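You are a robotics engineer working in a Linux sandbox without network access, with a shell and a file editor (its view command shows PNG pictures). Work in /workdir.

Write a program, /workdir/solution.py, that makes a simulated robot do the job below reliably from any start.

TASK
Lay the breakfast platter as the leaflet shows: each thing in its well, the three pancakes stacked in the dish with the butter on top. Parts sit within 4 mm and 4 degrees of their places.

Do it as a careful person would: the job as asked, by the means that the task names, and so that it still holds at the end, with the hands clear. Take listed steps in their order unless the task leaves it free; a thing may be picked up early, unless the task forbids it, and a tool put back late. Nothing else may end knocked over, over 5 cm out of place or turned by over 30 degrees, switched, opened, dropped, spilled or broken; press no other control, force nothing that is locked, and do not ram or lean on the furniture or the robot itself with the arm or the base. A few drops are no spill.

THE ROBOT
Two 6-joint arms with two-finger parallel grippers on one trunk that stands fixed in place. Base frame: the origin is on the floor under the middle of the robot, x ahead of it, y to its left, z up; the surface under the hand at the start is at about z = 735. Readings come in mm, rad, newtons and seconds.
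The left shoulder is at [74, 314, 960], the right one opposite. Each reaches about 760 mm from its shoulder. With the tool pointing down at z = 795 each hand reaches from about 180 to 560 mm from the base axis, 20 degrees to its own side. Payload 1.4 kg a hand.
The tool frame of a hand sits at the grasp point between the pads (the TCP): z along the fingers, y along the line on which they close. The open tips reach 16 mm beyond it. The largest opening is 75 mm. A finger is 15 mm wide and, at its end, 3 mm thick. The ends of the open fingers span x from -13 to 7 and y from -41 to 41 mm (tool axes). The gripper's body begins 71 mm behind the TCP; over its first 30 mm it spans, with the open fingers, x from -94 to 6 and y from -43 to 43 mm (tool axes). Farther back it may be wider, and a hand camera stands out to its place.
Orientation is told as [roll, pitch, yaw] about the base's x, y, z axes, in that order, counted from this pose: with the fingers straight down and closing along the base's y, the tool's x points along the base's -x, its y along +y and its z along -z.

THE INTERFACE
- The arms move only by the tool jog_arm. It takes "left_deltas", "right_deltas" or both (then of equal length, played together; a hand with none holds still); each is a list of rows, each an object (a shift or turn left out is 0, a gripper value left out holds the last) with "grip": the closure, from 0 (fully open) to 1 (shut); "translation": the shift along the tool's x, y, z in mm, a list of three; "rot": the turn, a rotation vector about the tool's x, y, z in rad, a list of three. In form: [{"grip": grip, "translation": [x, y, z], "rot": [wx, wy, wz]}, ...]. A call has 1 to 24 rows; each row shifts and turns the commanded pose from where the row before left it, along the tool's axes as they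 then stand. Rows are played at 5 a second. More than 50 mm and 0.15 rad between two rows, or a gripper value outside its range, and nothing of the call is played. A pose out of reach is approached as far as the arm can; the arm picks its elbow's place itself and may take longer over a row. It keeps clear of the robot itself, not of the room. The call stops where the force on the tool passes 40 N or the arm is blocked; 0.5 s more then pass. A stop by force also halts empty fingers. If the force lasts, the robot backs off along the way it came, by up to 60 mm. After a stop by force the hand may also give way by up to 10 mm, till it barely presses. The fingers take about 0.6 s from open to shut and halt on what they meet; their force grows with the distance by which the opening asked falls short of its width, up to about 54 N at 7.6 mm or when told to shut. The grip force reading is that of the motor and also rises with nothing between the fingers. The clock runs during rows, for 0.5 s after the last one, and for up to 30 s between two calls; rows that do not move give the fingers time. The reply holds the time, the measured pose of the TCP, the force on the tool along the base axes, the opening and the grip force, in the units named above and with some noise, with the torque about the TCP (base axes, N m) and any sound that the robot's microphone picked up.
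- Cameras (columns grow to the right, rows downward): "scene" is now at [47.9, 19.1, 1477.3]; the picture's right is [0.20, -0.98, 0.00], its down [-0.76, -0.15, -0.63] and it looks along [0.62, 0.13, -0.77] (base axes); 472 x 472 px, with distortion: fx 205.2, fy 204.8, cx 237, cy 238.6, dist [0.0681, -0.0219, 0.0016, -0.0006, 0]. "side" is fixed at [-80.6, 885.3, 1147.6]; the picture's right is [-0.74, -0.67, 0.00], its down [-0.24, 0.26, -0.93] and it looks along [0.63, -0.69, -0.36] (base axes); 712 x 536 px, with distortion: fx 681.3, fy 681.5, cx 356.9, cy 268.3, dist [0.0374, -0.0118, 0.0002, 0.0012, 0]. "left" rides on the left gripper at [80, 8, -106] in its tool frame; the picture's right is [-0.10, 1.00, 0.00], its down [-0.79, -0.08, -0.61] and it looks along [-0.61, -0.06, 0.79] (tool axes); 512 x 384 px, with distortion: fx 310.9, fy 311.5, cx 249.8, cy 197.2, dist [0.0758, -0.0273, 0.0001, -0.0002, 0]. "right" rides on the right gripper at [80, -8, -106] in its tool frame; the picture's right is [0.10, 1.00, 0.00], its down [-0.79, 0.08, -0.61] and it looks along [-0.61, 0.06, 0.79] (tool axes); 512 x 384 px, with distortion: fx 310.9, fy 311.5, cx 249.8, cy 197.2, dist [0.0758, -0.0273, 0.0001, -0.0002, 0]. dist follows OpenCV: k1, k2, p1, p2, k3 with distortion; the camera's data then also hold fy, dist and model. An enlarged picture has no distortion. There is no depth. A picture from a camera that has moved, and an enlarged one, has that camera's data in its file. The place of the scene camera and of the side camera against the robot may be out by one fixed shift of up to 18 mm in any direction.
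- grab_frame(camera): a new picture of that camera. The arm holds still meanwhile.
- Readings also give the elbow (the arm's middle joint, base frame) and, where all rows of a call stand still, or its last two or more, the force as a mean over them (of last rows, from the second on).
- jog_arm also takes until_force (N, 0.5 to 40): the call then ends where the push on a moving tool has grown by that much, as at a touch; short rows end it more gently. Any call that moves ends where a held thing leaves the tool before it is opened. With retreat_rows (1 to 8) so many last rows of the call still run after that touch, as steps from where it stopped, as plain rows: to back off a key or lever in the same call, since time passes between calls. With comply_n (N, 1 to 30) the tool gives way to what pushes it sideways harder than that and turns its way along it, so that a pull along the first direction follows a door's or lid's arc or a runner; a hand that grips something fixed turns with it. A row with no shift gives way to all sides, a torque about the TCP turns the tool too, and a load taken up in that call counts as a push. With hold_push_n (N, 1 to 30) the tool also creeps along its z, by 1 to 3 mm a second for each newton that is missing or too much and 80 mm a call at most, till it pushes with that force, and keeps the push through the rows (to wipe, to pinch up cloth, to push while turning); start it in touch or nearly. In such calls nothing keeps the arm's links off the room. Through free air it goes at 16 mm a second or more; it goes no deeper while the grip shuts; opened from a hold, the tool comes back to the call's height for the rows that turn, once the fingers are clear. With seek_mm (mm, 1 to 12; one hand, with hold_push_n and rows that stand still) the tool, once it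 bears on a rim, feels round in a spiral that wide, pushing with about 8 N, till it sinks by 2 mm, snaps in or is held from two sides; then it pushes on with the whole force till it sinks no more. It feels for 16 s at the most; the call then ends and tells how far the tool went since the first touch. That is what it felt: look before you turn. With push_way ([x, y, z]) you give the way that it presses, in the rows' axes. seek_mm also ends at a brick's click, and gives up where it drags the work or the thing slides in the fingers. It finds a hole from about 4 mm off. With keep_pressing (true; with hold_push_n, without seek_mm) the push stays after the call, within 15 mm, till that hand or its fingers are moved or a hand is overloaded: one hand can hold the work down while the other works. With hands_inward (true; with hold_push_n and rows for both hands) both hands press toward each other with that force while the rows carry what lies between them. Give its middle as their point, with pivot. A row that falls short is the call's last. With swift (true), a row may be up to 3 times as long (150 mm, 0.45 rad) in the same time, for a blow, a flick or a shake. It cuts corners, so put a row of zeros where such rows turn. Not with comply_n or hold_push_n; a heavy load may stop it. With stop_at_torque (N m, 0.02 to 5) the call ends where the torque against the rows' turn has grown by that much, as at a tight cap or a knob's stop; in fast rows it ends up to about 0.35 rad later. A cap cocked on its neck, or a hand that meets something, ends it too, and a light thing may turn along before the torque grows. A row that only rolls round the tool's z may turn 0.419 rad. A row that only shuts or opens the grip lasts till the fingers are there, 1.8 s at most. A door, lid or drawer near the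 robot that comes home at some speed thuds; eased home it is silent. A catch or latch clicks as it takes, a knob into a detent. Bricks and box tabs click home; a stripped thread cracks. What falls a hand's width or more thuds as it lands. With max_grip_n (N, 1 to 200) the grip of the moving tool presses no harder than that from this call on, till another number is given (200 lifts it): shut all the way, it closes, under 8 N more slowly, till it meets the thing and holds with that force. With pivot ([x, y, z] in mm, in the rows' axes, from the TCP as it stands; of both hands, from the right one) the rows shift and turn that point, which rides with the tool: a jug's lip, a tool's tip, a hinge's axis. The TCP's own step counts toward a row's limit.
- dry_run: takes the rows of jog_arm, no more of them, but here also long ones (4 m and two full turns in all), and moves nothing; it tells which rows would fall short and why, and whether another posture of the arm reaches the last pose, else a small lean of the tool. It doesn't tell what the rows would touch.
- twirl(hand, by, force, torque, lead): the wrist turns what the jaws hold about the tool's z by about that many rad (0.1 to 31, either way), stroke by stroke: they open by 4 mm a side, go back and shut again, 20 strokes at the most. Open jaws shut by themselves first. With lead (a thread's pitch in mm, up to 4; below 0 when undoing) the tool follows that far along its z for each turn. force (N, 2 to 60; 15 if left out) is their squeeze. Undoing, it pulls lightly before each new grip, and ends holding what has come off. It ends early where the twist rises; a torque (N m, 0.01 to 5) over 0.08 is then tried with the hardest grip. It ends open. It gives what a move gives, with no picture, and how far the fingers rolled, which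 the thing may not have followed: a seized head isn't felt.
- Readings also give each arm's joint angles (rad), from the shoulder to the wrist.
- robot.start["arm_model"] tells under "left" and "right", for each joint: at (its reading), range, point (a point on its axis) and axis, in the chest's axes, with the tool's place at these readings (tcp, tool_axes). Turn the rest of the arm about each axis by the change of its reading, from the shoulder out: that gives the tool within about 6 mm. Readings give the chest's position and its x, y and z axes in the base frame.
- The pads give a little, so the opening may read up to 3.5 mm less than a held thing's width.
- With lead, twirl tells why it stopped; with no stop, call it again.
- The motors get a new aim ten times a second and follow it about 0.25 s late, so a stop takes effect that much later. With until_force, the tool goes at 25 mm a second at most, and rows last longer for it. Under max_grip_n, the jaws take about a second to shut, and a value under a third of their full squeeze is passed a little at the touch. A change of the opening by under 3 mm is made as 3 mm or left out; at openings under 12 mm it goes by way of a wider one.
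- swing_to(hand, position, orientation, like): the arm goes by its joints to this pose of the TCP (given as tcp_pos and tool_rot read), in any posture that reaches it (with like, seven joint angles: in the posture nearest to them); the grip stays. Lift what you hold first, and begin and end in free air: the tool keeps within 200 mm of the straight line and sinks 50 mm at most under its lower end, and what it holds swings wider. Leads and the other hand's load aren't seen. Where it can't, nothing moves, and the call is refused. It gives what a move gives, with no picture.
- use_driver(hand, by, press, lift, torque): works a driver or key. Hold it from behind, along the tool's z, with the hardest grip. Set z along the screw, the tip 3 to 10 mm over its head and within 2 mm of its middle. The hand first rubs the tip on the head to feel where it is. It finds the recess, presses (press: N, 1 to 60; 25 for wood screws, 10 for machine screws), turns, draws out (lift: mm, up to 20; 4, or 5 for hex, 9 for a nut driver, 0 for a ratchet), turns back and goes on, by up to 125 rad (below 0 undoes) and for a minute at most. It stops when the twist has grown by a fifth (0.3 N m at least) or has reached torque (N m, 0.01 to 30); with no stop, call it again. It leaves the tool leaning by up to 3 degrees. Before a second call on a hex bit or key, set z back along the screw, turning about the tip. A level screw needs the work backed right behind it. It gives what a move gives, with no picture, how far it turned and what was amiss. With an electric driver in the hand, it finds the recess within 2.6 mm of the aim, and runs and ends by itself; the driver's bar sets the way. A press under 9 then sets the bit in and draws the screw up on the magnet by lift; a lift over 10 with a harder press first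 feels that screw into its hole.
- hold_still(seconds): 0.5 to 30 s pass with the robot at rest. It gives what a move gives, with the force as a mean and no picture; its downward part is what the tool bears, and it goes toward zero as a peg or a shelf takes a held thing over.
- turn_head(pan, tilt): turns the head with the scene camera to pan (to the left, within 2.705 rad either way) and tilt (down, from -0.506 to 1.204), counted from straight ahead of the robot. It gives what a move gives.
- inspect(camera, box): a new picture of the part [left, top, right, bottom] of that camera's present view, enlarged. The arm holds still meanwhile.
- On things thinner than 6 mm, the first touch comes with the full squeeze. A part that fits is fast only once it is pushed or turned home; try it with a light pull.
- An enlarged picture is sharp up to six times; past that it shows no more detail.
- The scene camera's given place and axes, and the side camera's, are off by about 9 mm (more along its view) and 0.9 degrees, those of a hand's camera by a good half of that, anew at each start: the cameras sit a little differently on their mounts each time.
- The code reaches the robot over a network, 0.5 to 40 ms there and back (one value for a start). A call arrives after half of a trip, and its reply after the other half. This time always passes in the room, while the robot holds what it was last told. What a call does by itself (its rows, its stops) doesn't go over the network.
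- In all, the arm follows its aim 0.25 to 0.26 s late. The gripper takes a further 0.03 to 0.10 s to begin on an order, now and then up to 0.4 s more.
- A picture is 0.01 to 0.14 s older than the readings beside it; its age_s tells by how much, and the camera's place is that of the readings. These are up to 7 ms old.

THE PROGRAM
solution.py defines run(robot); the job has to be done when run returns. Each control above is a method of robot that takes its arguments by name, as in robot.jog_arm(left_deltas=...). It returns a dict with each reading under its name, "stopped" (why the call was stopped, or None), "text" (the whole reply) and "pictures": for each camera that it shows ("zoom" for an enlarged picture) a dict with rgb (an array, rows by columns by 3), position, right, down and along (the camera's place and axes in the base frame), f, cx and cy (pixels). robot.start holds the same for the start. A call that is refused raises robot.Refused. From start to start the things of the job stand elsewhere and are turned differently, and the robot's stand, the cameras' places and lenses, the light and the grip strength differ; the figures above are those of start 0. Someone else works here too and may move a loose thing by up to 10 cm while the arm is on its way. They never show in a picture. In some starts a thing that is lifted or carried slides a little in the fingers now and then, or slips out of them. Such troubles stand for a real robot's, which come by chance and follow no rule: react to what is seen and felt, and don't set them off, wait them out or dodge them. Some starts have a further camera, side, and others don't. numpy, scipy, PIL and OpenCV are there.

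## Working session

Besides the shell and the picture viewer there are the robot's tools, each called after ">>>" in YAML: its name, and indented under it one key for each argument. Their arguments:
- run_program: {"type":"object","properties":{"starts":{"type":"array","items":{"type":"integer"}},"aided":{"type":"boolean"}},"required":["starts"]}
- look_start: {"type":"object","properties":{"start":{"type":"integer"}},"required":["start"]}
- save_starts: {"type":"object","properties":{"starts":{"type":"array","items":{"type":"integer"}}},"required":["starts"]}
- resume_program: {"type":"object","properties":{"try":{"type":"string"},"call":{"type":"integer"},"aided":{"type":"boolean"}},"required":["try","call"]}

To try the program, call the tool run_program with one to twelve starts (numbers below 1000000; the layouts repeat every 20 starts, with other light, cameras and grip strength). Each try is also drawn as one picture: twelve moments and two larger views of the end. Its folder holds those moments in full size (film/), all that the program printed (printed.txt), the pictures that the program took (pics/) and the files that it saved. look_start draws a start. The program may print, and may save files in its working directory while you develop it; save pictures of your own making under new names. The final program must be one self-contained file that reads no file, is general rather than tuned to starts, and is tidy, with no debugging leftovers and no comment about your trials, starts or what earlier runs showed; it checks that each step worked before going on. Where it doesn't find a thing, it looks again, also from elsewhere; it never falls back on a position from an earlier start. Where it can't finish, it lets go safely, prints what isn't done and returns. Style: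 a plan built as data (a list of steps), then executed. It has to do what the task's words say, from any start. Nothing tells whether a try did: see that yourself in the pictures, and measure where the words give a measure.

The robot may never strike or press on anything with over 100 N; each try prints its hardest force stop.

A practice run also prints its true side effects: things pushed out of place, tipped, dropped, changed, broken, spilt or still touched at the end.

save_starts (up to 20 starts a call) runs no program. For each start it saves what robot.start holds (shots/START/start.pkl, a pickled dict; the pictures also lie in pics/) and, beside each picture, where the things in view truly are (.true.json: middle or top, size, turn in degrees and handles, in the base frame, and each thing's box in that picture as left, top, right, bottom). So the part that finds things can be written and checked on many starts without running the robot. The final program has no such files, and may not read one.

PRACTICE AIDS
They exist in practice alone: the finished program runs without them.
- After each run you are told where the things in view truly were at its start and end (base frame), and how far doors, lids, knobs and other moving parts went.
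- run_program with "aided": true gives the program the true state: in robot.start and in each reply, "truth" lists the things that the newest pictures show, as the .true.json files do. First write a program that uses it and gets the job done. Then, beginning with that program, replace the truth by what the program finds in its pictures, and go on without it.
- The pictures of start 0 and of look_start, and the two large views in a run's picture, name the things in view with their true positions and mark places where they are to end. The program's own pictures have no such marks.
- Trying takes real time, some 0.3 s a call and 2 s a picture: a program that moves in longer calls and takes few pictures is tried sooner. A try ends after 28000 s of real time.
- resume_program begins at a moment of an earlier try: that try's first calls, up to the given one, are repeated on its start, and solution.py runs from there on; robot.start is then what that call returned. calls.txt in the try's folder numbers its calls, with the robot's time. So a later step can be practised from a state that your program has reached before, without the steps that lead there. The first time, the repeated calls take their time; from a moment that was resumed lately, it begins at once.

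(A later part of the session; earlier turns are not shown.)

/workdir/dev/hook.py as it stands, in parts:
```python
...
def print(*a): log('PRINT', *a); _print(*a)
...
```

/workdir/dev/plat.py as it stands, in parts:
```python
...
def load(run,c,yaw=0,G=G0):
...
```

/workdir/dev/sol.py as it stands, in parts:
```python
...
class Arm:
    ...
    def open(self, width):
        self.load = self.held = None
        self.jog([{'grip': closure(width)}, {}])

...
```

```bash
cd /workdir/runs/011_start1; cat log.txt | head -26 | cut -c1-200; python - <<'E'
import pickle
s,C=pickle.load(open('calls.pkl','rb'))
print(C[-1][2]['text'][:900]); print(len(C[-1][1]['left_deltas'])); print([(c[0][:4],len(c[1].get('left_deltas',[]))) for c in C])
E
```

```text
[9] spot dish [480.2 396.1 756.6] 0.96
[9] spot cup [ 501.2 -215.9  772.5] 0.82
[9] spot napkin [ 322.1 -193.5  759.2] 0.79
[9] spot pot [ 525.3 -401.7  763. ] 0.98
[9] spot lid [ 301.7 -379.7  756.8] 0.83
[9] spot egg cup [414.8 262.9 762.1] 0.84
[9] spot pancake [330.5 444.7 755.2] 0.98
[9] spot pancake [318.7 353.6 755.1] 0.92
[9] spot pancake [244.7 497.6 756.9] 0.92
[9] spot butter [229.5 284.6 750.6] 1.00
[9] spot spoon [ 317.2 -309.1  750.9] 0.87
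[9] spot fork [ 319.2 -253.4  750.8] 1.00
[9] spot cruet [ 370.1 -374.2  788. ] 0.80
[9] spot egg [326.1 235.4 755.9] 1.00
[12] cal left [ 19.4 -14.   -1.3]
[15] cal left [-3.3  2.6 -0.6]
[17] cal left [ 0.9 -1.8  0.7]
[21] cal left [-0.2 -0.2  0.3]
[24] cal left [ 0.2 -1.1  0.5]
[26] cal left [-1.  -0.6  0.2]
[29] cal left [-0.1  0.5 -0.2]
[32] cal left [-1.  -1.6  0.6]
[35] cal left [-1.8  0.1 -0.4]
[38] cal left [-2.  -0.3  0.7]
[39] Traceback (most recent call last):
  File "solution.py", line 1910, in run
time: 107.7
left_tcp_pos: [467.9, 169.8, 905.7]
left_tool_rot: [-0.286, -0.161, -1.061]
left_contact_force: [-7.8, 1.8, -1.4]
left_ft_torque: [-0.06, -0.04, 0.05]
left_opening: 75.0
left_finger_force: 0.1
left_joint angles: [0.262, 0.92, 0.0, 0.796, 1.525, 1.258, -0.838]
left_elbow: [282.0, 240.0, 1120.0]
left hand out of reach, approached as far as the arm can: row 3 (row 3: joint 4 at its end (1 is at the shoulder); short by 16.0 mm and 0.0 rad)
right_tcp_pos: [215.0, -540.5, 985.4]
right_tool_rot: [-0.007, -0.01, -0.904]
right_contact_force: [1.1, -0.8, 0.3]
right_ft_torque: [-0.04, -0.01, 0.03]
right_opening: 75.0
right_finger_force: 0.2
right_joint angles: [-0.983, 0.209, 0.0, 1.569, 1.351, 1.576, -0.079]
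right_elbow: [102.1, -362.1, 1218.0]
left joints allow a turn about the tool's z of: [1.222, 0.0]
chest position: [0.1, 0.1, 960.0]
chest axes: [[1.0, 0.0, 0.0], [0.0, 1.0, 0.0], [
18
[('turn', 0), ('jog_', 20), ('jog_', 0), ('insp', 0), ('insp', 0), ('insp', 0), ('insp', 0), ('insp', 0), ('insp', 0), ('jog_', 22), ('jog_', 22), ('grab', 0), ('jog_', 23), ('jog_', 23), ('grab', 0), ('jog_', 15), ('grab', 0), ('jog_', 20), ('jog_', 19), ('jog_', 19), ('grab', 0), ('jog_', 13), ('jog_', 13), ('grab', 0), ('jog_', 22), ('grab', 0), ('jog_', 15), ('jog_', 15), ('grab', 0), ('jog_', 21), ('jog_', 21), ('grab', 0), ('jog_', 21), ('jog_', 21), ('grab', 0), ('jog_', 23), ('jog_', 23), ('grab', 0), ('jog_', 18)]
```

```bash
cd /workdir && ls dev dev/src runs | head -100 && wc -l dev/src/*.py && cat dev/build.sh && cat dev/hook.py
```

```text
dev:
build.sh
cal.py
cal20.pkl
cam.py
col.pkl
data.py
dset.py
exp1.py
exp2.py
exp3.py
exp4.py
exp5.py
g1.py
g2.py
harness.py
hook.py
kin.py
models20.pkl
p1.py
p2.py
p3.py
par.sh
plat.py
poses14.pkl
r7.sh
refposes.pkl
replay.py
side17.pkl
sol.py
src
t1.py
t10.py
t11.py
t2.py
t3.py
t4.py
t5.py
t6.py
t7.py
t8.py
t9.py
tools_list.py
truth.py
vis.py

dev/src:
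a_geometry.py
b_shapes.py
c_parts.py
d_vision.py
e_platter.py
f_kinematics.py
g_world.py
h_hand.py
i_planner.py
j_arm.py
k_plan.py
l_job.py

runs:
002_start0
003_start0
004_start14
005_start17
006_start3
007_start20
007_start24
007_start25
007_start27
008_start21
008_start22
008_start23
008_start26
008_start28
008_start29
008_start30
008_start31
009_start32
009_start33
009_start34
009_start35
009_start36
009_start37
009_start38
009_start39
010_start1
011_start1
  103 dev/src/a_geometry.py
   71 dev/src/b_shapes.py
   68 dev/src/c_parts.py
  180 dev/src/d_vision.py
   91 dev/src/e_platter.py
  115 dev/src/f_kinematics.py
  372 dev/src/g_world.py
   97 dev/src/h_hand.py
  197 dev/src/i_planner.py
  146 dev/src/j_arm.py
   31 dev/src/k_plan.py
  411 dev/src/l_job.py
 1882 total
#!/bin/bash
# usage: build.sh [extra.py]  -> dev/sol.py (library) and solution.py
cd /workdir/dev; cat src/*.py > sol.py; cat sol.py "$@" > ../solution.py


# ---- dev hook
import pickle, time, traceback, sys
np.set_printoptions(precision=1, suppress=True, linewidth=220)
CALLS = []; LINES = []; REPLAY = False
def fmt(a):
    if isinstance(a, Thing): return a.kind
    if isinstance(a, Fit): return 'p%s z%s g%.2f m%s s%s' % (a.pose[:3, 3], np.array2string(a.pose[:3, 2], precision=2), a.grade, ','.join('%.2f' % x for x in a.match), ','.join('%.2f' % x for x in a.sight))
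    if isinstance(a, (float, np.floating)): return '%.2f' % a
    if isinstance(a, tuple): return ' '.join(map(fmt, a))
    return str(a)
def log(*a): LINES.append('[%d] ' % len(CALLS) + ' '.join(map(fmt, a)))
_print = print
def print(*a): log('PRINT', *a); _print(*a)
class Spy:
    def __init__(s, robot): s.r = robot; s.start = robot.start; s.Refused = robot.Refused
    def __getattr__(s, name):
        def call(**k):
            try: r = getattr(s.r, name)(**k)
            except s.r.Refused as e: CALLS.append((name, k, {'refused': str(e)})); raise
            d = dict(r); d['pictures'] = {c: dict(p, rgb=cv2.imencode('.png', np.ascontiguousarray(p['rgb']))[1]) for c, p in (r.get('pictures') or {}).items()}
            CALLS.append((name, k, d)); return r
        return call
_run = run
def run(robot):
    t0 = time.time()
    try: _run(Spy(robot))
    except Exception: log(traceback.format_exc()); _print(traceback.format_exc()[-900:])
    log('end', 'real %.0f' % (time.time() - t0))
    if not REPLAY:
        pickle.dump((dict(robot.start), CALLS), open('calls.pkl', 'wb')); open('log.txt', 'w').write('\n'.join(LINES) + '\n')
```

```bash
cd /workdir && cat dev/src/a_geometry.py dev/src/f_kinematics.py dev/src/j_arm.py
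```

```text
"""Lay the breakfast platter as its leaflet shows.

The platter serves as a calibration target for the head camera and for both arms. Each thing is
found by its colour, measured by fitting its outline, carried (by way of a resting place where one
grasp cannot do it), set down, and measured again. Lengths are in mm, angles in rad.
"""
from dataclasses import dataclass, field, replace

import cv2
import numpy as np
from scipy.spatial.transform import Rotation

# ---------------------------------------------------------------- geometry

UP = np.array([0., 0., 1.])
DOWN = np.diag([-1., 1., -1.])      # tool axes with the fingers pointing down
DEG = np.pi / 180


class Trouble(Exception):
    """A step did not go as planned; the scene has to be looked at again."""


def turn(vector):
    return cv2.Rodrigues(np.array(vector, float))[0]


def rot_x(a):
    c, s = np.cos(a), np.sin(a)
    return np.array([[1, 0, 0], [0, c, -s], [0, s, c]])


def rot_y(a):
    c, s = np.cos(a), np.sin(a)
    return np.array([[c, 0, s], [0, 1, 0], [-s, 0, c]])


def rot_z(a):
    c, s = np.cos(a), np.sin(a)
    return np.array([[c, -s, 0], [s, c, 0], [0, 0, 1]])


def turn_of(R):
    return Rotation.from_matrix(R[..., :3, :3]).as_rotvec()


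def pose(R=np.eye(3), p=(0, 0, 0)):
    T = np.eye(4)
    T[:3, :3], T[:3, 3] = R, p
    return T


def inverse(T):
    return pose(T[:3, :3].T, -T[:3, :3].T @ T[:3, 3])


def apply(T, points):
    return points @ np.swapaxes(T[..., :3, :3], -1, -2) + (T[:3, 3] if T.ndim == 2 else T[..., None, :3, 3])


def shifted(T, by):
    T = T.copy()
    T[..., :3, 3] += by
    return T


def twisted(T, x, about):
    """T moved by x[:3] and turned by x[3:] about a point, along the world's axes."""
    R = turn(x[3:])
    return pose(R, about - R @ about + x[:3]) @ T


def twist_between(A, B, about):
    """The x for which twisted(A, x, about) is B."""
    D = B @ inverse(A)
    return np.r_[apply(D, about) - about, turn_of(D)]


def unit(v):
    return v / (np.linalg.norm(v, axis=-1, keepdims=True) + 1e-12)


def aligning(a, b):
    """The smallest rotation that takes direction a to direction b."""
    axis = np.cross(a, b)
    return turn(unit(axis + (1e-9, 0, 0)) * np.arctan2(np.linalg.norm(axis), np.dot(a, b)))


def angle_between(A, B):
    return np.arccos(np.clip(((A[..., :3, :3] * B[..., :3, :3]).sum((-1, -2)) - 1) / 2, -1, 1))


def heading(T):
    return np.arctan2(T[1, 0], T[0, 0])


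def wrap(a, period=2 * np.pi):
    return (a + period / 2) % period - period / 2


def around(n):
    return np.arange(n) * 2 * np.pi / n


# ---------------------------------------------------------------- the arms' geometry and its errors

SIDES = {'left': 1., 'right': -1.}
JOINT_RANGE = np.array([[-2.583, -1.536, .035, -1.536, .035, -2.059], [3.019, 2.059, 3.054, 1.536, 3.107, 2.059]])
WRIST_TO_TCP = np.array([44, 0, 166.3])
UPPER_ARM, FOREARM = 264., np.hypot(245, 60)


def shoulder(hand):
    return np.array([60., 300 * SIDES[hand], 960])


def chain(hand, q):
    """The tool's pose, a point on each joint's axis, and each axis."""
    s = SIDES[hand]
    points, axes, R = [shoulder(hand)], [-s * UP], rot_z(-s * q[0])
    for offset, axis, joint in (((20, 0, 0), (0, 1, 0), rot_y(q[1])),
                                ((0, 0, 264), (0, 1, 0), rot_y(q[2] - np.pi / 2)),
                                ((245, 0, 60), (0, 1, 0), rot_y(q[3])),
                                ((74, 0, 0), (0, 0, s), rot_z(s * (q[4] - np.pi / 2))),
                                ((0, 0, 0), (-s, 0, 0), rot_x(-s * q[5]))):
        points.append(points[-1] + R @ offset)
        axes.append(R @ axis)
        R = R @ joint
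    R = R @ rot_y(np.pi / 2)
    return pose(R, points[-1] + R @ WRIST_TO_TCP), np.array(points), np.array(axes)


def forward(hand, q):
    return chain(hand, q)[0]


def joints_for(hand, T):
    """Joint angles for any array of tool poses, and the reach that is left in mm."""
    s, R = SIDES[hand], T[..., :3, :3]
    w = T[..., :3, 3] - R @ WRIST_TO_TCP - shoulder(hand)
    azimuth = np.arctan2(w[..., 1], w[..., 0])
    c, n = np.cos(azimuth)[..., None], np.sin(azimuth)[..., None]
    radial, lateral = c * R[..., 0, :] + n * R[..., 1, :], c * R[..., 1, :] - n * R[..., 0, :]
    pitch = np.pi / 2 + wrap(np.arctan2(-R[..., 2, 2], radial[..., 2]) - np.pi / 2)
    u, v = np.hypot(w[..., 0], w[..., 1]) - 20 - 74 * np.cos(pitch), w[..., 2] + 74 * np.sin(pitch)
    d = np.hypot(u, v)
    lift = np.arctan2(u, v) - np.arccos(np.clip((UPPER_ARM ** 2 + d ** 2 - FOREARM ** 2) / (2 * UPPER_ARM * d), -1, 1))
    elbow = np.arccos(np.clip((d ** 2 - UPPER_ARM ** 2 - FOREARM ** 2) / (2 * UPPER_ARM * FOREARM), -1, 1)) + np.arctan2(60, 245)
    q = np.stack([-s * azimuth, lift, elbow, pitch - lift - elbow + np.pi / 2,
                  s * np.arcsin(np.clip(lateral[..., 2], -1, 1)) + np.pi / 2,
                  -s * np.arctan2(lateral[..., 0], lateral[..., 1])], -1)
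    return q, UPPER_ARM + FOREARM - d


def gravity_torque(hand, q):
    T, P, axes = chain(hand, q)
    centres = np.array([(P[1] + P[2]) / 2, (P[2] + P[3]) / 2, (P[3] + P[4]) / 2,
                        P[4] + T[:3, :3] @ (0, 0, 15), P[4] + T[:3, :3] @ (10, 0, 70)])
    weights = 9.81e-3 * np.array([1.4, 1., .45, .4, .6])
    moments = np.array([weights[max(j - 1, 0):] @ (centres[max(j - 1, 0):] - P[j]) for j in range(6)])
    return (np.cross(moments, -UP) * axes).sum(1)


class ArmModel:
    """Where a hand and its camera truly are, given the motors' readings; learnt from pictures of the platter.

    The parameters are, six each: the base's pose, the camera's mounting, and for each joint
    its zero, its give under load and its play.
    """
    UNITS = np.array([[1, 1, 1, DEG, DEG, DEG]] * 2 + [[DEG] * 6] * 3)
    EXPECTED = UNITS * [[0, 0, 0, 0, -.7, 0], [0] * 6, [0] * 6, [0, .055, .03, .5, .55, .05], [-.19, -.075, -.03, -.04, -.09, -.085]]
    SPREAD = UNITS * [[25, 25, 25, .4, .5, 1.5], [3.5, 3, 6, .45, .45, .45], [.6, .7, .7, 2, 2, 2], [.01, .03, .06, .35, .35, .3], [.05] * 6]

    def __init__(self, hand, mount):
        self.hand, self.told_mount, self.values, self.sightings = hand, mount, self.EXPECTED.copy(), []

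    def base(self, values=None):
        return twisted(np.eye(4), (self.values if values is None else values)[0], shoulder(self.hand))

    def mount(self, values=None):
        x = (self.values if values is None else values)[1]
        return self.told_mount @ pose(turn(x[3:]), x[:3])

    def bend(self, q, drive, values=None):
        zero, give, play = (self.values if values is None else values)[2:]
        return zero + give * gravity_torque(self.hand, q) + play * np.tanh(drive / .004)

    def tool(self, q, drive, values=None):
        """The tool's true pose at joint readings q, with the motors aiming `drive` beyond them."""
        return self.base(values) @ forward(self.hand, q + self.bend(q, drive, values))

    def readings_for(self, T, drive=0.):
        """The joint readings at which the tool truly has the pose T."""
        true = q = joints_for(self.hand, inverse(self.base()) @ T)[0]
        for _ in range(2):
            q = true - self.bend(q, drive)
        return q

    def learn(self, q, drive, camera, information):
        """Take in one measured pose of the camera, with its information about a twist at the camera."""
        covariance = np.linalg.inv(information) + np.diag([.35] * 3 + [.07 * DEG] * 3) ** 2
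        self.sightings.append((q, drive, camera, np.linalg.cholesky(np.linalg.inv(covariance)).T))

        def misses(z):
            values = self.EXPECTED + self.SPREAD * z.reshape(5, 6)
            return np.array([weight @ twist_between(seen, self.tool(q, drive, values) @ self.mount(values), seen[:3, 3])
                             for q, drive, seen, weight in self.sightings])
        z = ((self.values - self.EXPECTED) / self.SPREAD).ravel()
        now = misses(z)
        J, trust = np.stack([(misses(z + 1e-3 * e) - now) / 1e-3 for e in np.eye(30)], -1), np.ones(len(now))
        for _ in range(4):
            A = (J * trust[:, None, None]).reshape(-1, 30)
            z = z - np.linalg.solve(A.T @ A + np.eye(30), A.T @ (now * trust[:, None]).ravel() + z)
            now = misses(z)
            trust = 1 / np.sqrt(1 + (now ** 2).sum(1) / 60)
        self.values = self.EXPECTED + self.SPREAD * z.reshape(5, 6)
        self.misses = now



# ---------------------------------------------------------------- moving an arm

FRICTION = np.array([.006, .024, .015, .014, .012, .012])   # how far a moving joint trails its aim
RUN_UP = np.array([.008, .03, .025, .02, .015, .015])       # the least travel after which it trails by just that


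def reading(reply, hand):
    return pose(Rotation.from_euler('xyz', reply[hand + '_tool_rot']).as_matrix() @ DOWN, reply[hand + '_tcp_pos'])


class Arm:
    """One arm. All poses that it takes and gives are true poses in the world's frame."""

    def __init__(self, robot, hand):
        self.robot, self.hand = robot, hand
        self.command = reading(robot.start, hand)
        self.model = ArmModel(hand, inverse(self.command) @ View(robot.start['pictures'][hand], hand).told)
        self.offset = np.eye(4)         # a correction of the model that holds near the present pose
        self.in_step = True             # whether `command` is known to be the robot's own
        self.parked = False
        self.load = self.held = None    # the thing in the hand, and its pose in the tool's frame
        self.note(robot.start)

    def note(self, reply):
        self.reply, self.opening = reply, reply[self.hand + '_opening']
        self.q = joints_for(self.hand, reading(reply, self.hand))[0]

    @property
    def aim(self):
        return joints_for(self.hand, self.command)[0]

    @property
    def tool(self):
        return self.offset @ self.model.tool(self.q, self.aim - self.q)

    def readings_for(self, path, drive=0.):
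        return np.array([self.model.readings_for(inverse(self.offset) @ T, drive) for T in path])

    def jog(self, rows, **options):
        self.parked = False
        self.note(self.robot.jog_arm(**{self.hand + '_deltas': rows}, **options))

    def play(self, aims, grip=None):
        """Give the motors one aim after another, a row for each unless the step is too long for one."""
        rows, last = [], self.aim
        for aim in aims:
            step = twist_between(self.command, forward(self.hand, aim), self.command[:3, 3])
            parts = int(max(np.linalg.norm(step[:3]) / 40, np.linalg.norm(step[3:]) / .12, np.abs(aim - last).max() / .2)) + 1
            for q in np.linspace(last, aim, parts + 1)[1:]:
                step, self.command = inverse(self.command) @ forward(self.hand, q), forward(self.hand, q)
                rows.append({'translation': step[:3, 3].tolist(), 'rot': turn_of(step).tolist()})
            last = aim
        if grip is not None:
            rows[0]['grip'] = grip
        for part in np.array_split(rows, -(-len(rows) // 24)):
            self.jog(list(part))
            if self.reply['stopped'] or 'out of reach' in self.reply['text']:
                self.in_step, self.command = False, reading(self.reply, self.hand)
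                raise Trouble(f'the {self.hand} arm stopped: {self.reply["stopped"] or "out of reach"}')

    def get_in_step(self):
        """After a stop the robot's commanded pose is unknown; set it anew. The hand has to be in free air."""
        T = reading(self.reply, self.hand)
        self.note(self.robot.swing_to(hand=self.hand, position=T[:3, 3].tolist(), like=self.reply[self.hand + '_joint angles'],
                                      orientation=Rotation.from_matrix(T[:3, :3] @ DOWN).as_euler('xyz').tolist()))
        self.command, self.in_step = T, True

    def follow(self, legs, pace=30., grip=None):
        """Go along legs of tool poses, at about `pace` mm a row, aiming ahead by what friction takes."""
        aims, lead = [], np.clip(self.aim - self.q, -FRICTION, FRICTION)
        for leg in legs:
            q = self.readings_for(leg)
            length = np.maximum(np.linalg.norm(np.diff(leg[:, :3, 3], axis=0), axis=1), 270 * np.abs(np.diff(q, axis=0)).max(1))
            run = np.r_[0, np.cumsum(length)]
            if run[-1] < 1:
                continue
            at = np.linspace(0, run[-1], int(run[-1] / pace) + 2)
            q = np.stack([np.interp(at, run, column) for column in q.T], 1)
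            for here, step in zip(q, np.gradient(q, axis=0)):
                lead = np.where(np.abs(step) > .0015, np.sign(step) * FRICTION, lead)
                aims.append(here + lead)
        self.play(aims + [(aims or [self.aim])[-1]], grip)

    def travel(self, T, room, opening=None, margin=16):
        """Go to a pose by way of free air, opening the fingers to a given width on the way."""
        self.offset = np.eye(4)
        load = None if self.load is None else apply(self.held, self.load.shape.points[:200])
        legs = way_over(self.model, room, self.tool, within_reach(self.model, T), max(self.opening, opening or 0), load, margin)
        self.follow(legs, 36 if load is None else 28, None if opening is None else closure(opening))

    def rise(self, by):
        tool = self.tool
        self.follow([within_reach(self.model, np.array([shifted(tool, z * UP) for z in np.linspace(0, by, 6)]))], 9)

    def approach(self, T, height, tolerance=np.inf, grip=None):
        """Come straight down on a pose from `height` above it, with every joint moving as it arrives."""
        t = np.linspace(1, 0, int(height / 8) + 4)
        path = within_reach(self.model, np.array([shifted(T, height * s * UP) for s in t]))
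        first, last = self.readings_for(path[[0, -1]])
        way = np.sign(np.where(np.abs(last - first) > .002, last - first, last - self.q) + 1e-9)
        q = self.readings_for(path, way * FRICTION)
        q -= np.maximum(RUN_UP - (q[-1] - q[0]) * way, 0) * way * np.clip(1.5 * t - .4, 0, 1)[:, None]
        self.lead = way * FRICTION
        for _ in range(3):
            start = q[0] + np.sign(q[0] - self.q) * FRICTION
            self.play([start, start, *(q + self.lead), q[-1] + self.lead], grip)
            miss = twist_between(self.tool, T, T[:3, 3])[:3]
            if np.linalg.norm(miss * (1, 1, .5)) < tolerance:
                break
            self.lead = self.lead + .8 * (q[-1] - self.q)
        return miss

    def sink(self, by):
        """Go on downward after an approach."""
        start = self.model.tool(self.q, self.lead)
        path = np.array([shifted(start, -z * UP) for z in np.linspace(0, by, int(by / 2.5) + 2)])
        q = np.array([self.model.readings_for(T, self.lead) for T in path])
        self.play(list(self.aim + q[1:] - q[0]) + [self.aim + q[-1] - q[0]])

    def shut(self, force):
        """Close the fingers until they stand still."""
        self.jog([{'grip': 1.}, {}], max_grip_n=force)
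        for _ in range(4):
            before = self.opening
            self.jog([{}])
            if before - self.opening < .6:
                break

    def open(self, width):
        self.load = self.held = None
        self.jog([{'grip': closure(width)}, {}])

    def look(self):
        view = View(self.robot.grab_frame(camera=self.hand)['pictures'][self.hand], self.hand)
        view.pose = self.tool @ self.model.mount()
        view.blockers = [apply(self.tool, hand_triangles(self.opening))]
        view.slack = .3
        if self.load is not None:
            self.load.pose = self.tool @ self.held
        return view


def closure(opening):
    return float(np.clip(1 - opening / FULL_OPENING, 0, 1))
```

```bash
cd /workdir && cat dev/src/h_hand.py dev/src/i_planner.py
```

```text
# ---------------------------------------------------------------- the hand's shape and its grasps

FULL_OPENING = 75.
# Sections through a finger, in tool axes: z, front edge x, back edge x, thickness.
FINGER = np.array([(16, 7, -6, 3), (6, 7.5, -14, 4.5), (-5, 8, -23, 6), (-15, 8.5, -32, 8), (-25, 9, -42, 12),
                   (-33, 9.5, -54, 15.5), (-41, 10, -68, 19), (-47, 10.5, -93, 22), (-62, 11, -94, 23)])
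FINGER_POINTS = np.array([(x, y, z) for z, front, back, thick in FINGER
                          for x in np.linspace(back, front, int((front - back) / (7 + thick / 2)) + 2)
                          for y in ((0, thick) if z > 10 or x in (back, front) else (thick,))])
BODY_POINTS = np.array([(x, y, -66) for x in np.linspace(-96, 8, 6) for y in np.linspace(-43, 43, 5)]
                       + [(x, y, z) for x in (-100, 6) for y in (-43, -14, 14, 43) for z in (-82, -102)]
                       + [(x, 0, -111) for x in (20, 40, 60)]
                       + [(x, y, z) for x, z in ((71, -113), (88, -99), (103, -117)) for y in (-20, 0, 20)], float)
MOTOR_RADIUS = 42.


def finger_points(T, opening):
    """Points on the fingers, for any array of tool poses and openings."""
    half = np.asarray(opening)[..., None, None] / 2 * T[..., None, :3, 1]
    return np.concatenate([apply(T, FINGER_POINTS) + half, apply(T, FINGER_POINTS * (1, -1, 1)) - half], -2)


def motor_centres(hand, q, T):
    """The middles of the three wrist motors, for any array of joint angles and their tool poses."""
    azimuth, pitch = -SIDES[hand] * q[..., 0], q[..., 1:4].sum(-1, keepdims=True) - np.pi / 2
    radial = np.stack([np.cos(azimuth), np.sin(azimuth), 0 * azimuth], -1)
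    wrist = T[..., :3, 3] - T[..., :3, :3] @ WRIST_TO_TCP
    return np.stack([wrist, wrist + 72 * (radial * np.sin(pitch) + UP * np.cos(pitch)),
                     wrist - 74 * (radial * np.cos(pitch) - UP * np.sin(pitch))], -2)


def hand_triangles(opening):
    """What hides things from the hand's own camera, slightly enlarged."""
    def skin(sections):
        rings = np.array([[(x0, y0, z), (x1, y0, z), (x1, y1, z), (x0, y1, z)] for z, x0, x1, y0, y1 in sections])
        a, b = rings[:-1], rings[1:]
        a2, b2 = np.roll(a, 1, 1), np.roll(b, 1, 1)
        return np.stack([a, a2, b, a2, b2, b], 2).reshape(-1, 3, 3)
    finger = skin([(z + 2, back - 1, front + 1, opening / 2 - 1 - z / 40, opening / 2 + thick + 2)
                   for z, front, back, thick in FINGER[[0, 3, 7, 8]]])
    faces = np.vstack([finger, finger * (1, -1, 1), skin([(z, -94, 10, -66, 66) for z in (-59, -100)])])
    return np.vstack([faces, faces[:, ::-1]])


@dataclass
class Spot:
    """Where the pads meet a thing that stands as it is meant to; heights count from its bottom."""
    width: float
    height: float
    tips: float = 0.            # the least height of the fingertips
    x: float = 0.
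    y: float = 0.
    yaw: float = 0.             # degrees
    lean: float = 0.            # degrees
    depth: float = 8.           # how far the tips reach past the spot
    cost: float = 0.
    pitches: range = range(-140, 141, 7)    # degrees about the line on which the fingers close


class Grasps:
    """The tool's poses in a thing's frame: [variant that the thing's symmetry makes equal, type of grasp]."""

    def __init__(self, kind, force, symmetry, spots, frame=np.eye(3)):
        bottom = (SHAPES[kind].vertices @ frame)[:, 2].min()
        poses, rows = [], []
        for spot in spots:
            for pitch in spot.pitches:
                R = rot_x(spot.lean * DEG) @ rot_z(spot.yaw * DEG) @ rot_y(pitch * DEG) @ DOWN
                drop = max(-R[2] @ (x, 0, spot.depth) for x in FINGER[0, 1:3])
                at = np.array([spot.x, spot.y, bottom + max(spot.height, spot.tips + drop)])
                poses.append(pose(frame) @ pose(R, at - (FINGER[0, 0] - spot.depth) * R[:, 2]))
                rows.append((spot.width, spot.cost))
        self.poses = np.array([pose(rot_z(a)) for a in around(symmetry)])[:, None] @ np.array(poses)
        self.force, (self.width, self.cost) = force, np.array(rows).T


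STEEP = range(-48, 49, 4)
HANDLE_SPOTS = [Spot(19.2, 10, 6.5, x, yaw=yaw, cost=cost, pitches=STEEP) for yaw in (0, 180)
                for x, cost in ((3.5, .5), (-10, .1), (-25, 0), (-45, .5), (-67, 1))]
GRASPS = {kind: Grasps(kind, *rest) for kind, rest in {      # force, symmetry, spots
    'dish': (200, 36, [Spot(3.6, 20, 12.5, y=63.6, yaw=yaw, lean=-6, pitches=STEEP[::2]) for yaw in (0, 180)]),
    'pancake': (4, 36, [Spot(56, 13, 4), Spot(56, 17, 8, cost=.7)]),
    'butter': (4, 4, [Spot(22.2, 8, 3, pitches=STEEP), Spot(22.2, 12, 7, cost=1, pitches=STEEP)]),
    'egg cup': (30, 36, [Spot(42, 35, depth=11)]),
    'egg': (10, 36, [Spot(42.6, 24), Spot(42.6, 24, depth=4, cost=1.5)]
            + [Spot(54, 27, lean=lean, cost=2, pitches=range(1)) for lean in (-90, 90)]),
    'cruet': (30, 36, [Spot(41.6, 32), Spot(41.6, 42, cost=.5)]),
    'pot': (30, 36, [Spot(46, 20, 9), Spot(46, 30, cost=.5)]),
    'lid': (30, 36, [Spot(14.6, 22, 14)]),
    'cup': (30, 1, [Spot(58, 38, yaw=side + yaw, cost=abs(yaw) / 60) for side in (0, 180) for yaw in range(-30, 31, 10)]),
    'napkin': (12, 1, [Spot(32, 15, 7, x, yaw=yaw, cost=abs(x) / 45, pitches=STEEP) for yaw in (0, 180) for x in (0, -28, 28)],
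               rot_y(-np.pi / 2)),
    'fork': (30, 1, HANDLE_SPOTS),
    'spoon': (30, 1, HANDLE_SPOTS),
}.items()}


# ---------------------------------------------------------------- planning

CLUTTER_TOP = TABLE + 125
MOVE_COST = 3.
# Spare opening, room around the fingers, whether unknown things count, and the cost of doing without.
CLEARANCES = ((4, 2, False, 2), (9, 2, False, 1), (9, 4, False, .8), (18, 4, False, .6), (18, 10, False, .4), (9, 2, True, 2.5))


class Room:
    """What a hand has to keep clear of."""

    def __init__(self, world, without=None):
        self.heights = world.heights(without)
        slab = (np.abs(grid_in(world.slab.pose)) < (160, 445)).all(-1) * np.float32(world.slab.pose[2, 3] + 33)
        self.solid = np.maximum.reduce([self.heights, world.leaflet, slab])
        self.feared = np.where(world.clutter, np.maximum(self.solid, CLUTTER_TOP), self.solid)
        self.grown = {}

    def gap(self, points, margin, feared=False):
        """The least height of the points above anything within `margin` mm of them."""
        if (margin, feared) not in self.grown:
            self.grown[margin, feared] = cv2.dilate(self.feared if feared else self.solid, disc(margin)).reshape(-1)
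        return (points[..., 2] - self.grown[margin, feared][cells(points)]).min(-1)

    def hand_gap(self, hand, q, T, opening, margin, feared=False):
        """The same for a whole hand; its body and wrist are given more room than its fingers."""
        return np.minimum.reduce([self.gap(finger_points(T, opening), margin, feared),
                                  self.gap(apply(T, BODY_POINTS), margin + 6, feared) - margin - 2,
                                  self.gap(motor_centres(hand, q, T), margin + 36, feared) - MOTOR_RADIUS - margin])


def posture(model, T):
    """Joint angles for tool poses, and a cost for lying near the arm's limits: infinite beyond them."""
    q, spare = joints_for(model.hand, inverse(model.base()) @ T)
    slack = np.minimum(q - model.values[2] - JOINT_RANGE[0], JOINT_RANGE[1] - q + model.values[2]).min(-1)
    cost = np.maximum(30 - spare, 0) / 25 + np.maximum(.25 - slack, 0) * 6
    return q, np.where((spare > 4) & (slack > .08), cost, np.inf)


def strain(model, T, width, room):
    """How awkward it is to hold something of that width with the tool at each of the poses T."""
    q, cost = posture(model, T)
    cost = cost + 4 * (1 + T[..., 2, 2]) + 5 * np.abs(T[..., 2, 1])
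    width = np.broadcast_to(width, cost.shape)
    ok = np.isfinite(cost) & (T[..., 2, 2] < -.45) & (np.abs(T[..., 2, 1]) < .5)
    ok[ok] = room.hand_gap(model.hand, q[ok], T[ok], width[ok] + 4, 0) > .8
    for spare, margin, feared, price in CLEARANCES:
        cost[ok] += price * (room.hand_gap(model.hand, q[ok], T[ok], width[ok] + spare, margin, feared) < .8)
    return np.where(ok, cost, np.inf)


def levelled(T, depth=8.):
    """Tool poses turned about their pads until the fingers close on a level line."""
    y = unit(T[..., :3, 1] * (1, 1, 0))
    z = unit(T[..., :3, 2] - y * (y * T[..., :3, 2]).sum(-1, keepdims=True))
    level = T.copy()
    level[..., :3, :] = np.stack([np.cross(y, z), y, z, T[..., :3, 3] + depth * (T[..., :3, 2] - z)], -1)
    return level


LYING = spun([rot_y(np.pi / 2)], 12)
# How each kind may be put down on the way; upright if it is not listed.
RESTING_ATTITUDES = {'cup': spun(FLAT, 12), 'butter': spun(FLAT, 4, np.pi / 2), 'fork': spun(FLAT, 12), 'spoon': spun(FLAT, 12),
                     'napkin': LYING, 'cruet': FLAT + LYING, 'egg': FLAT + LYING}


def resting_places(world, thing, room, count=14):
    """Poses, well spread, at which a thing can be left for a moment; each with a cost."""
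    shape, platter = thing.shape, world.platter
    high, low = cv2.dilate(room.feared, disc(8)).reshape(-1), cv2.erode(room.heights, disc(8)).reshape(-1)
    spots = apply(platter, np.insert(np.mgrid[-170:171:10, -400:401:10].reshape(2, -1).T, 2, 0, axis=1).astype(float))
    hollows = [apply(platter, np.array([x, y, -WELL_DEPTH])) for x, y, _ in ROUND_WELLS.values()]
    hollows = [spot for spot in hollows if room.gap(spot[None], 14) > -1]
    places = []
    for R in RESTING_ATTITUDES.get(thing.kind, FLAT):
        points = shape.points[:150] @ R.T
        lift = -(shape.vertices @ R[2]).min()
        under = cells(spots[:, None] + points)
        level = high[under].max(1)
        flat = (level - low[under].min(1) < .5) & (level < PLATTER_TOP + 1) & world.on_table[under].all(1)
        free = np.c_[spots[flat, :2], level[flat]]
        chosen = []
        if len(free):
            nearest = 60 + np.abs(free[:, 1] - platter[1, 3]).max() - np.abs(free[:, 1] - platter[1, 3])
            while len(chosen) < count and nearest.max() > 30:
                chosen.append(free[nearest.argmax()])
                nearest = np.minimum(nearest, np.linalg.norm(free - chosen[-1], axis=1) * (1.3 - np.abs(free[:, 1] - platter[1, 3]) / 500))
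        risk = 2. if thing.kind == 'egg' else .7 if thing.kind == 'cruet' and R[2, 2] < .5 else 0.
        places += [(pose(R, spot + lift * UP), risk) for spot in chosen]
        if thing.kind == 'egg':
            places += [(pose(R, spot + lift * UP), .5) for spot in hollows]
    return places


@dataclass
class Move:
    """One pick and place: the hand, the tool's pose in the thing's frame, and where the thing is to go."""
    hand: str
    grasp: np.ndarray
    held: np.ndarray            # the thing's pose in the tool's frame once the fingers have shut
    width: float
    target: np.ndarray
    final: bool


def plan_move(world, models, thing, goal, ready=None):
    """The first move of the easiest way to the goal, or to any resting place if there is no goal.

    `ready` is a hand that hovers over the thing, with its tool's pose; grasps close to that are preferred.
    """
    room, table = Room(world, thing), GRASPS[thing.kind]

    def strains(tools, spare=0):
        return np.array([strain(models[hand], tools, table.width + spare, room) for hand in SIDES])

    tools = thing.pose @ table.poses
    slant = np.abs(tools[..., 2, 1])
    pick = np.hstack([strains(tools, 3), strains(levelled(tools), 3 + 12 * slant) + np.where(slant < .6, 12 * slant, np.inf)])
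    pick, tools = pick + table.cost, np.vstack([tools, levelled(tools)])
    for hand, tool in thing.failures:
        pick[list(SIDES).index(hand)] += 2.5 * (angle_between(tool, tools) < .45)
    if ready is not None:
        pick[list(SIDES).index(ready[0])] -= np.maximum(1.2 - 2 * angle_between(ready[1], tools), 0)
    places = [] if goal is None else [(goal, 0.)]
    put = np.array([1.3 * strains(T @ table.poses).min(1) for T, _ in places]).reshape((-1,) + pick[:, 0].shape)
    if goal is None or (pick.min(1) + put[0]).min() > MOVE_COST + 2:
        stops = resting_places(world, thing, room)
        there = np.array([strains(T @ table.poses, 3).min(1) + risk / 2 for T, risk in stops]).reshape((-1,) + put.shape[1:])
        onward = np.zeros(len(stops)) if goal is None else np.full(len(stops), np.inf)
        for _ in range(0 if goal is None else 3):
            best = np.concatenate([put, there + onward[:, None, None]]).min(0)
            onward = (there + table.cost + best).min((1, 2)) + MOVE_COST
        places, put = places + stops, np.concatenate([put, there + onward[:, None, None]])
    total = pick.min(1) + put
    if not np.isfinite(total).any():
        raise Trouble(f'no way to move the {thing.kind}')
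    place, hand, grasp = np.unravel_index(total.argmin(), total.shape)
    variant, target = pick[hand, :, grasp].argmin(), places[place][0]
    move = Move(list(SIDES)[hand], inverse(thing.pose) @ tools[variant, grasp], inverse(table.poses[variant % len(table.poses), grasp]),
                table.width[grasp], target, target is goal)
    move.cost = total.min()
    return move


def viewpoints(model, room, target, distance, leans, margin=16):
    """Tool poses in free air from which the hand's camera sees a point ahead of the fingers; their joint angles; costs."""
    mount = model.mount()
    sight = mount[:3, :3] @ unit(np.array([0, -.27, 1]))
    upright = pose(aligning(DOWN @ sight, -UP) @ DOWN)
    upright[:3, 3] = distance * UP - upright[:3, :3] @ mount[:3, 3]
    T = np.array([pose(lean @ rot_z(roll), target) for lean in leans for roll in around(18)]) @ upright
    q, cost = posture(model, T)
    ok = np.isfinite(cost) & (T[:, 2, 2] < -.3)
    ok[ok] = room.hand_gap(model.hand, q[ok], T[ok], FULL_OPENING, margin, True) > margin
    return T[ok], q[ok], cost[ok]


def within_reach(model, T):
    """Tool poses drawn toward the shoulder as far as is needed to reach them."""
    for _ in range(3):
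        lack = np.maximum(5 - joints_for(model.hand, inverse(model.base()) @ T)[1], 0)
        wrist = T[..., :3, 3] - T[..., :3, :3] @ WRIST_TO_TCP
        T = shifted(T, unit((shoulder(model.hand) - wrist) * (1, 1, 0)) * lack[..., None])
    return T


def crossing(model, start, end, level):
    """Tool poses from one pose to another; with `level`, such that a load turns about the vertical where it can."""
    hand, base, t = model.hand, model.base(), np.linspace(0, 1, 25)[:, None]
    q0, q1 = (joints_for(hand, inverse(base) @ T)[0] for T in (start, end))
    path = np.array([base @ forward(hand, q) for q in q0 + t * (q1 - q0)])
    change = end[:3, :3] @ start[:3, :3].T
    yaw = 2 * np.arctan2(change[1, 0] - change[0, 1], 1 + np.trace(change))
    for spin in sorted(yaw + np.array([-2, 0, 2]) * np.pi, key=abs) if level else ():
        rest, even = turn_of(rot_z(-spin) @ change), path.copy()
        even[:, :3, :3] = [rot_z(spin * s) @ turn(rest * s) @ start[:3, :3] for s in t.ravel()]
        q, cost = posture(model, within_reach(model, even))
        if np.isfinite(cost[2:-2]).all() and np.abs(np.diff(q, axis=0)).max() < .5:
            return even
    return path


def way_over(model, room, start, end, opening, load=None, margin=16):
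    """Three legs of tool poses: up, across just above everything on the way, and down."""
    across = crossing(model, start, end, load is not None)
    for _ in range(2):
        q = joints_for(model.hand, inverse(model.base()) @ across)[0]
        gap = room.hand_gap(model.hand, q, across, opening, margin, True)
        if load is not None:
            gap = np.minimum(gap, room.gap(apply(across, load), margin, True))
        needed = across[:, 2, 3] + np.maximum(margin - gap, 0)
        across[:, 2, 3] = needed.max()
        across = within_reach(model, across)
    return [within_reach(model, np.array([shifted(T, (across[0, 2, 3] - T[2, 3]) * s * UP) for s in np.linspace(a, b, 6)]))
            if T is not None else across for T, a, b in ((start, 0, 1), (None, 0, 0), (end, 1, 0))]
```

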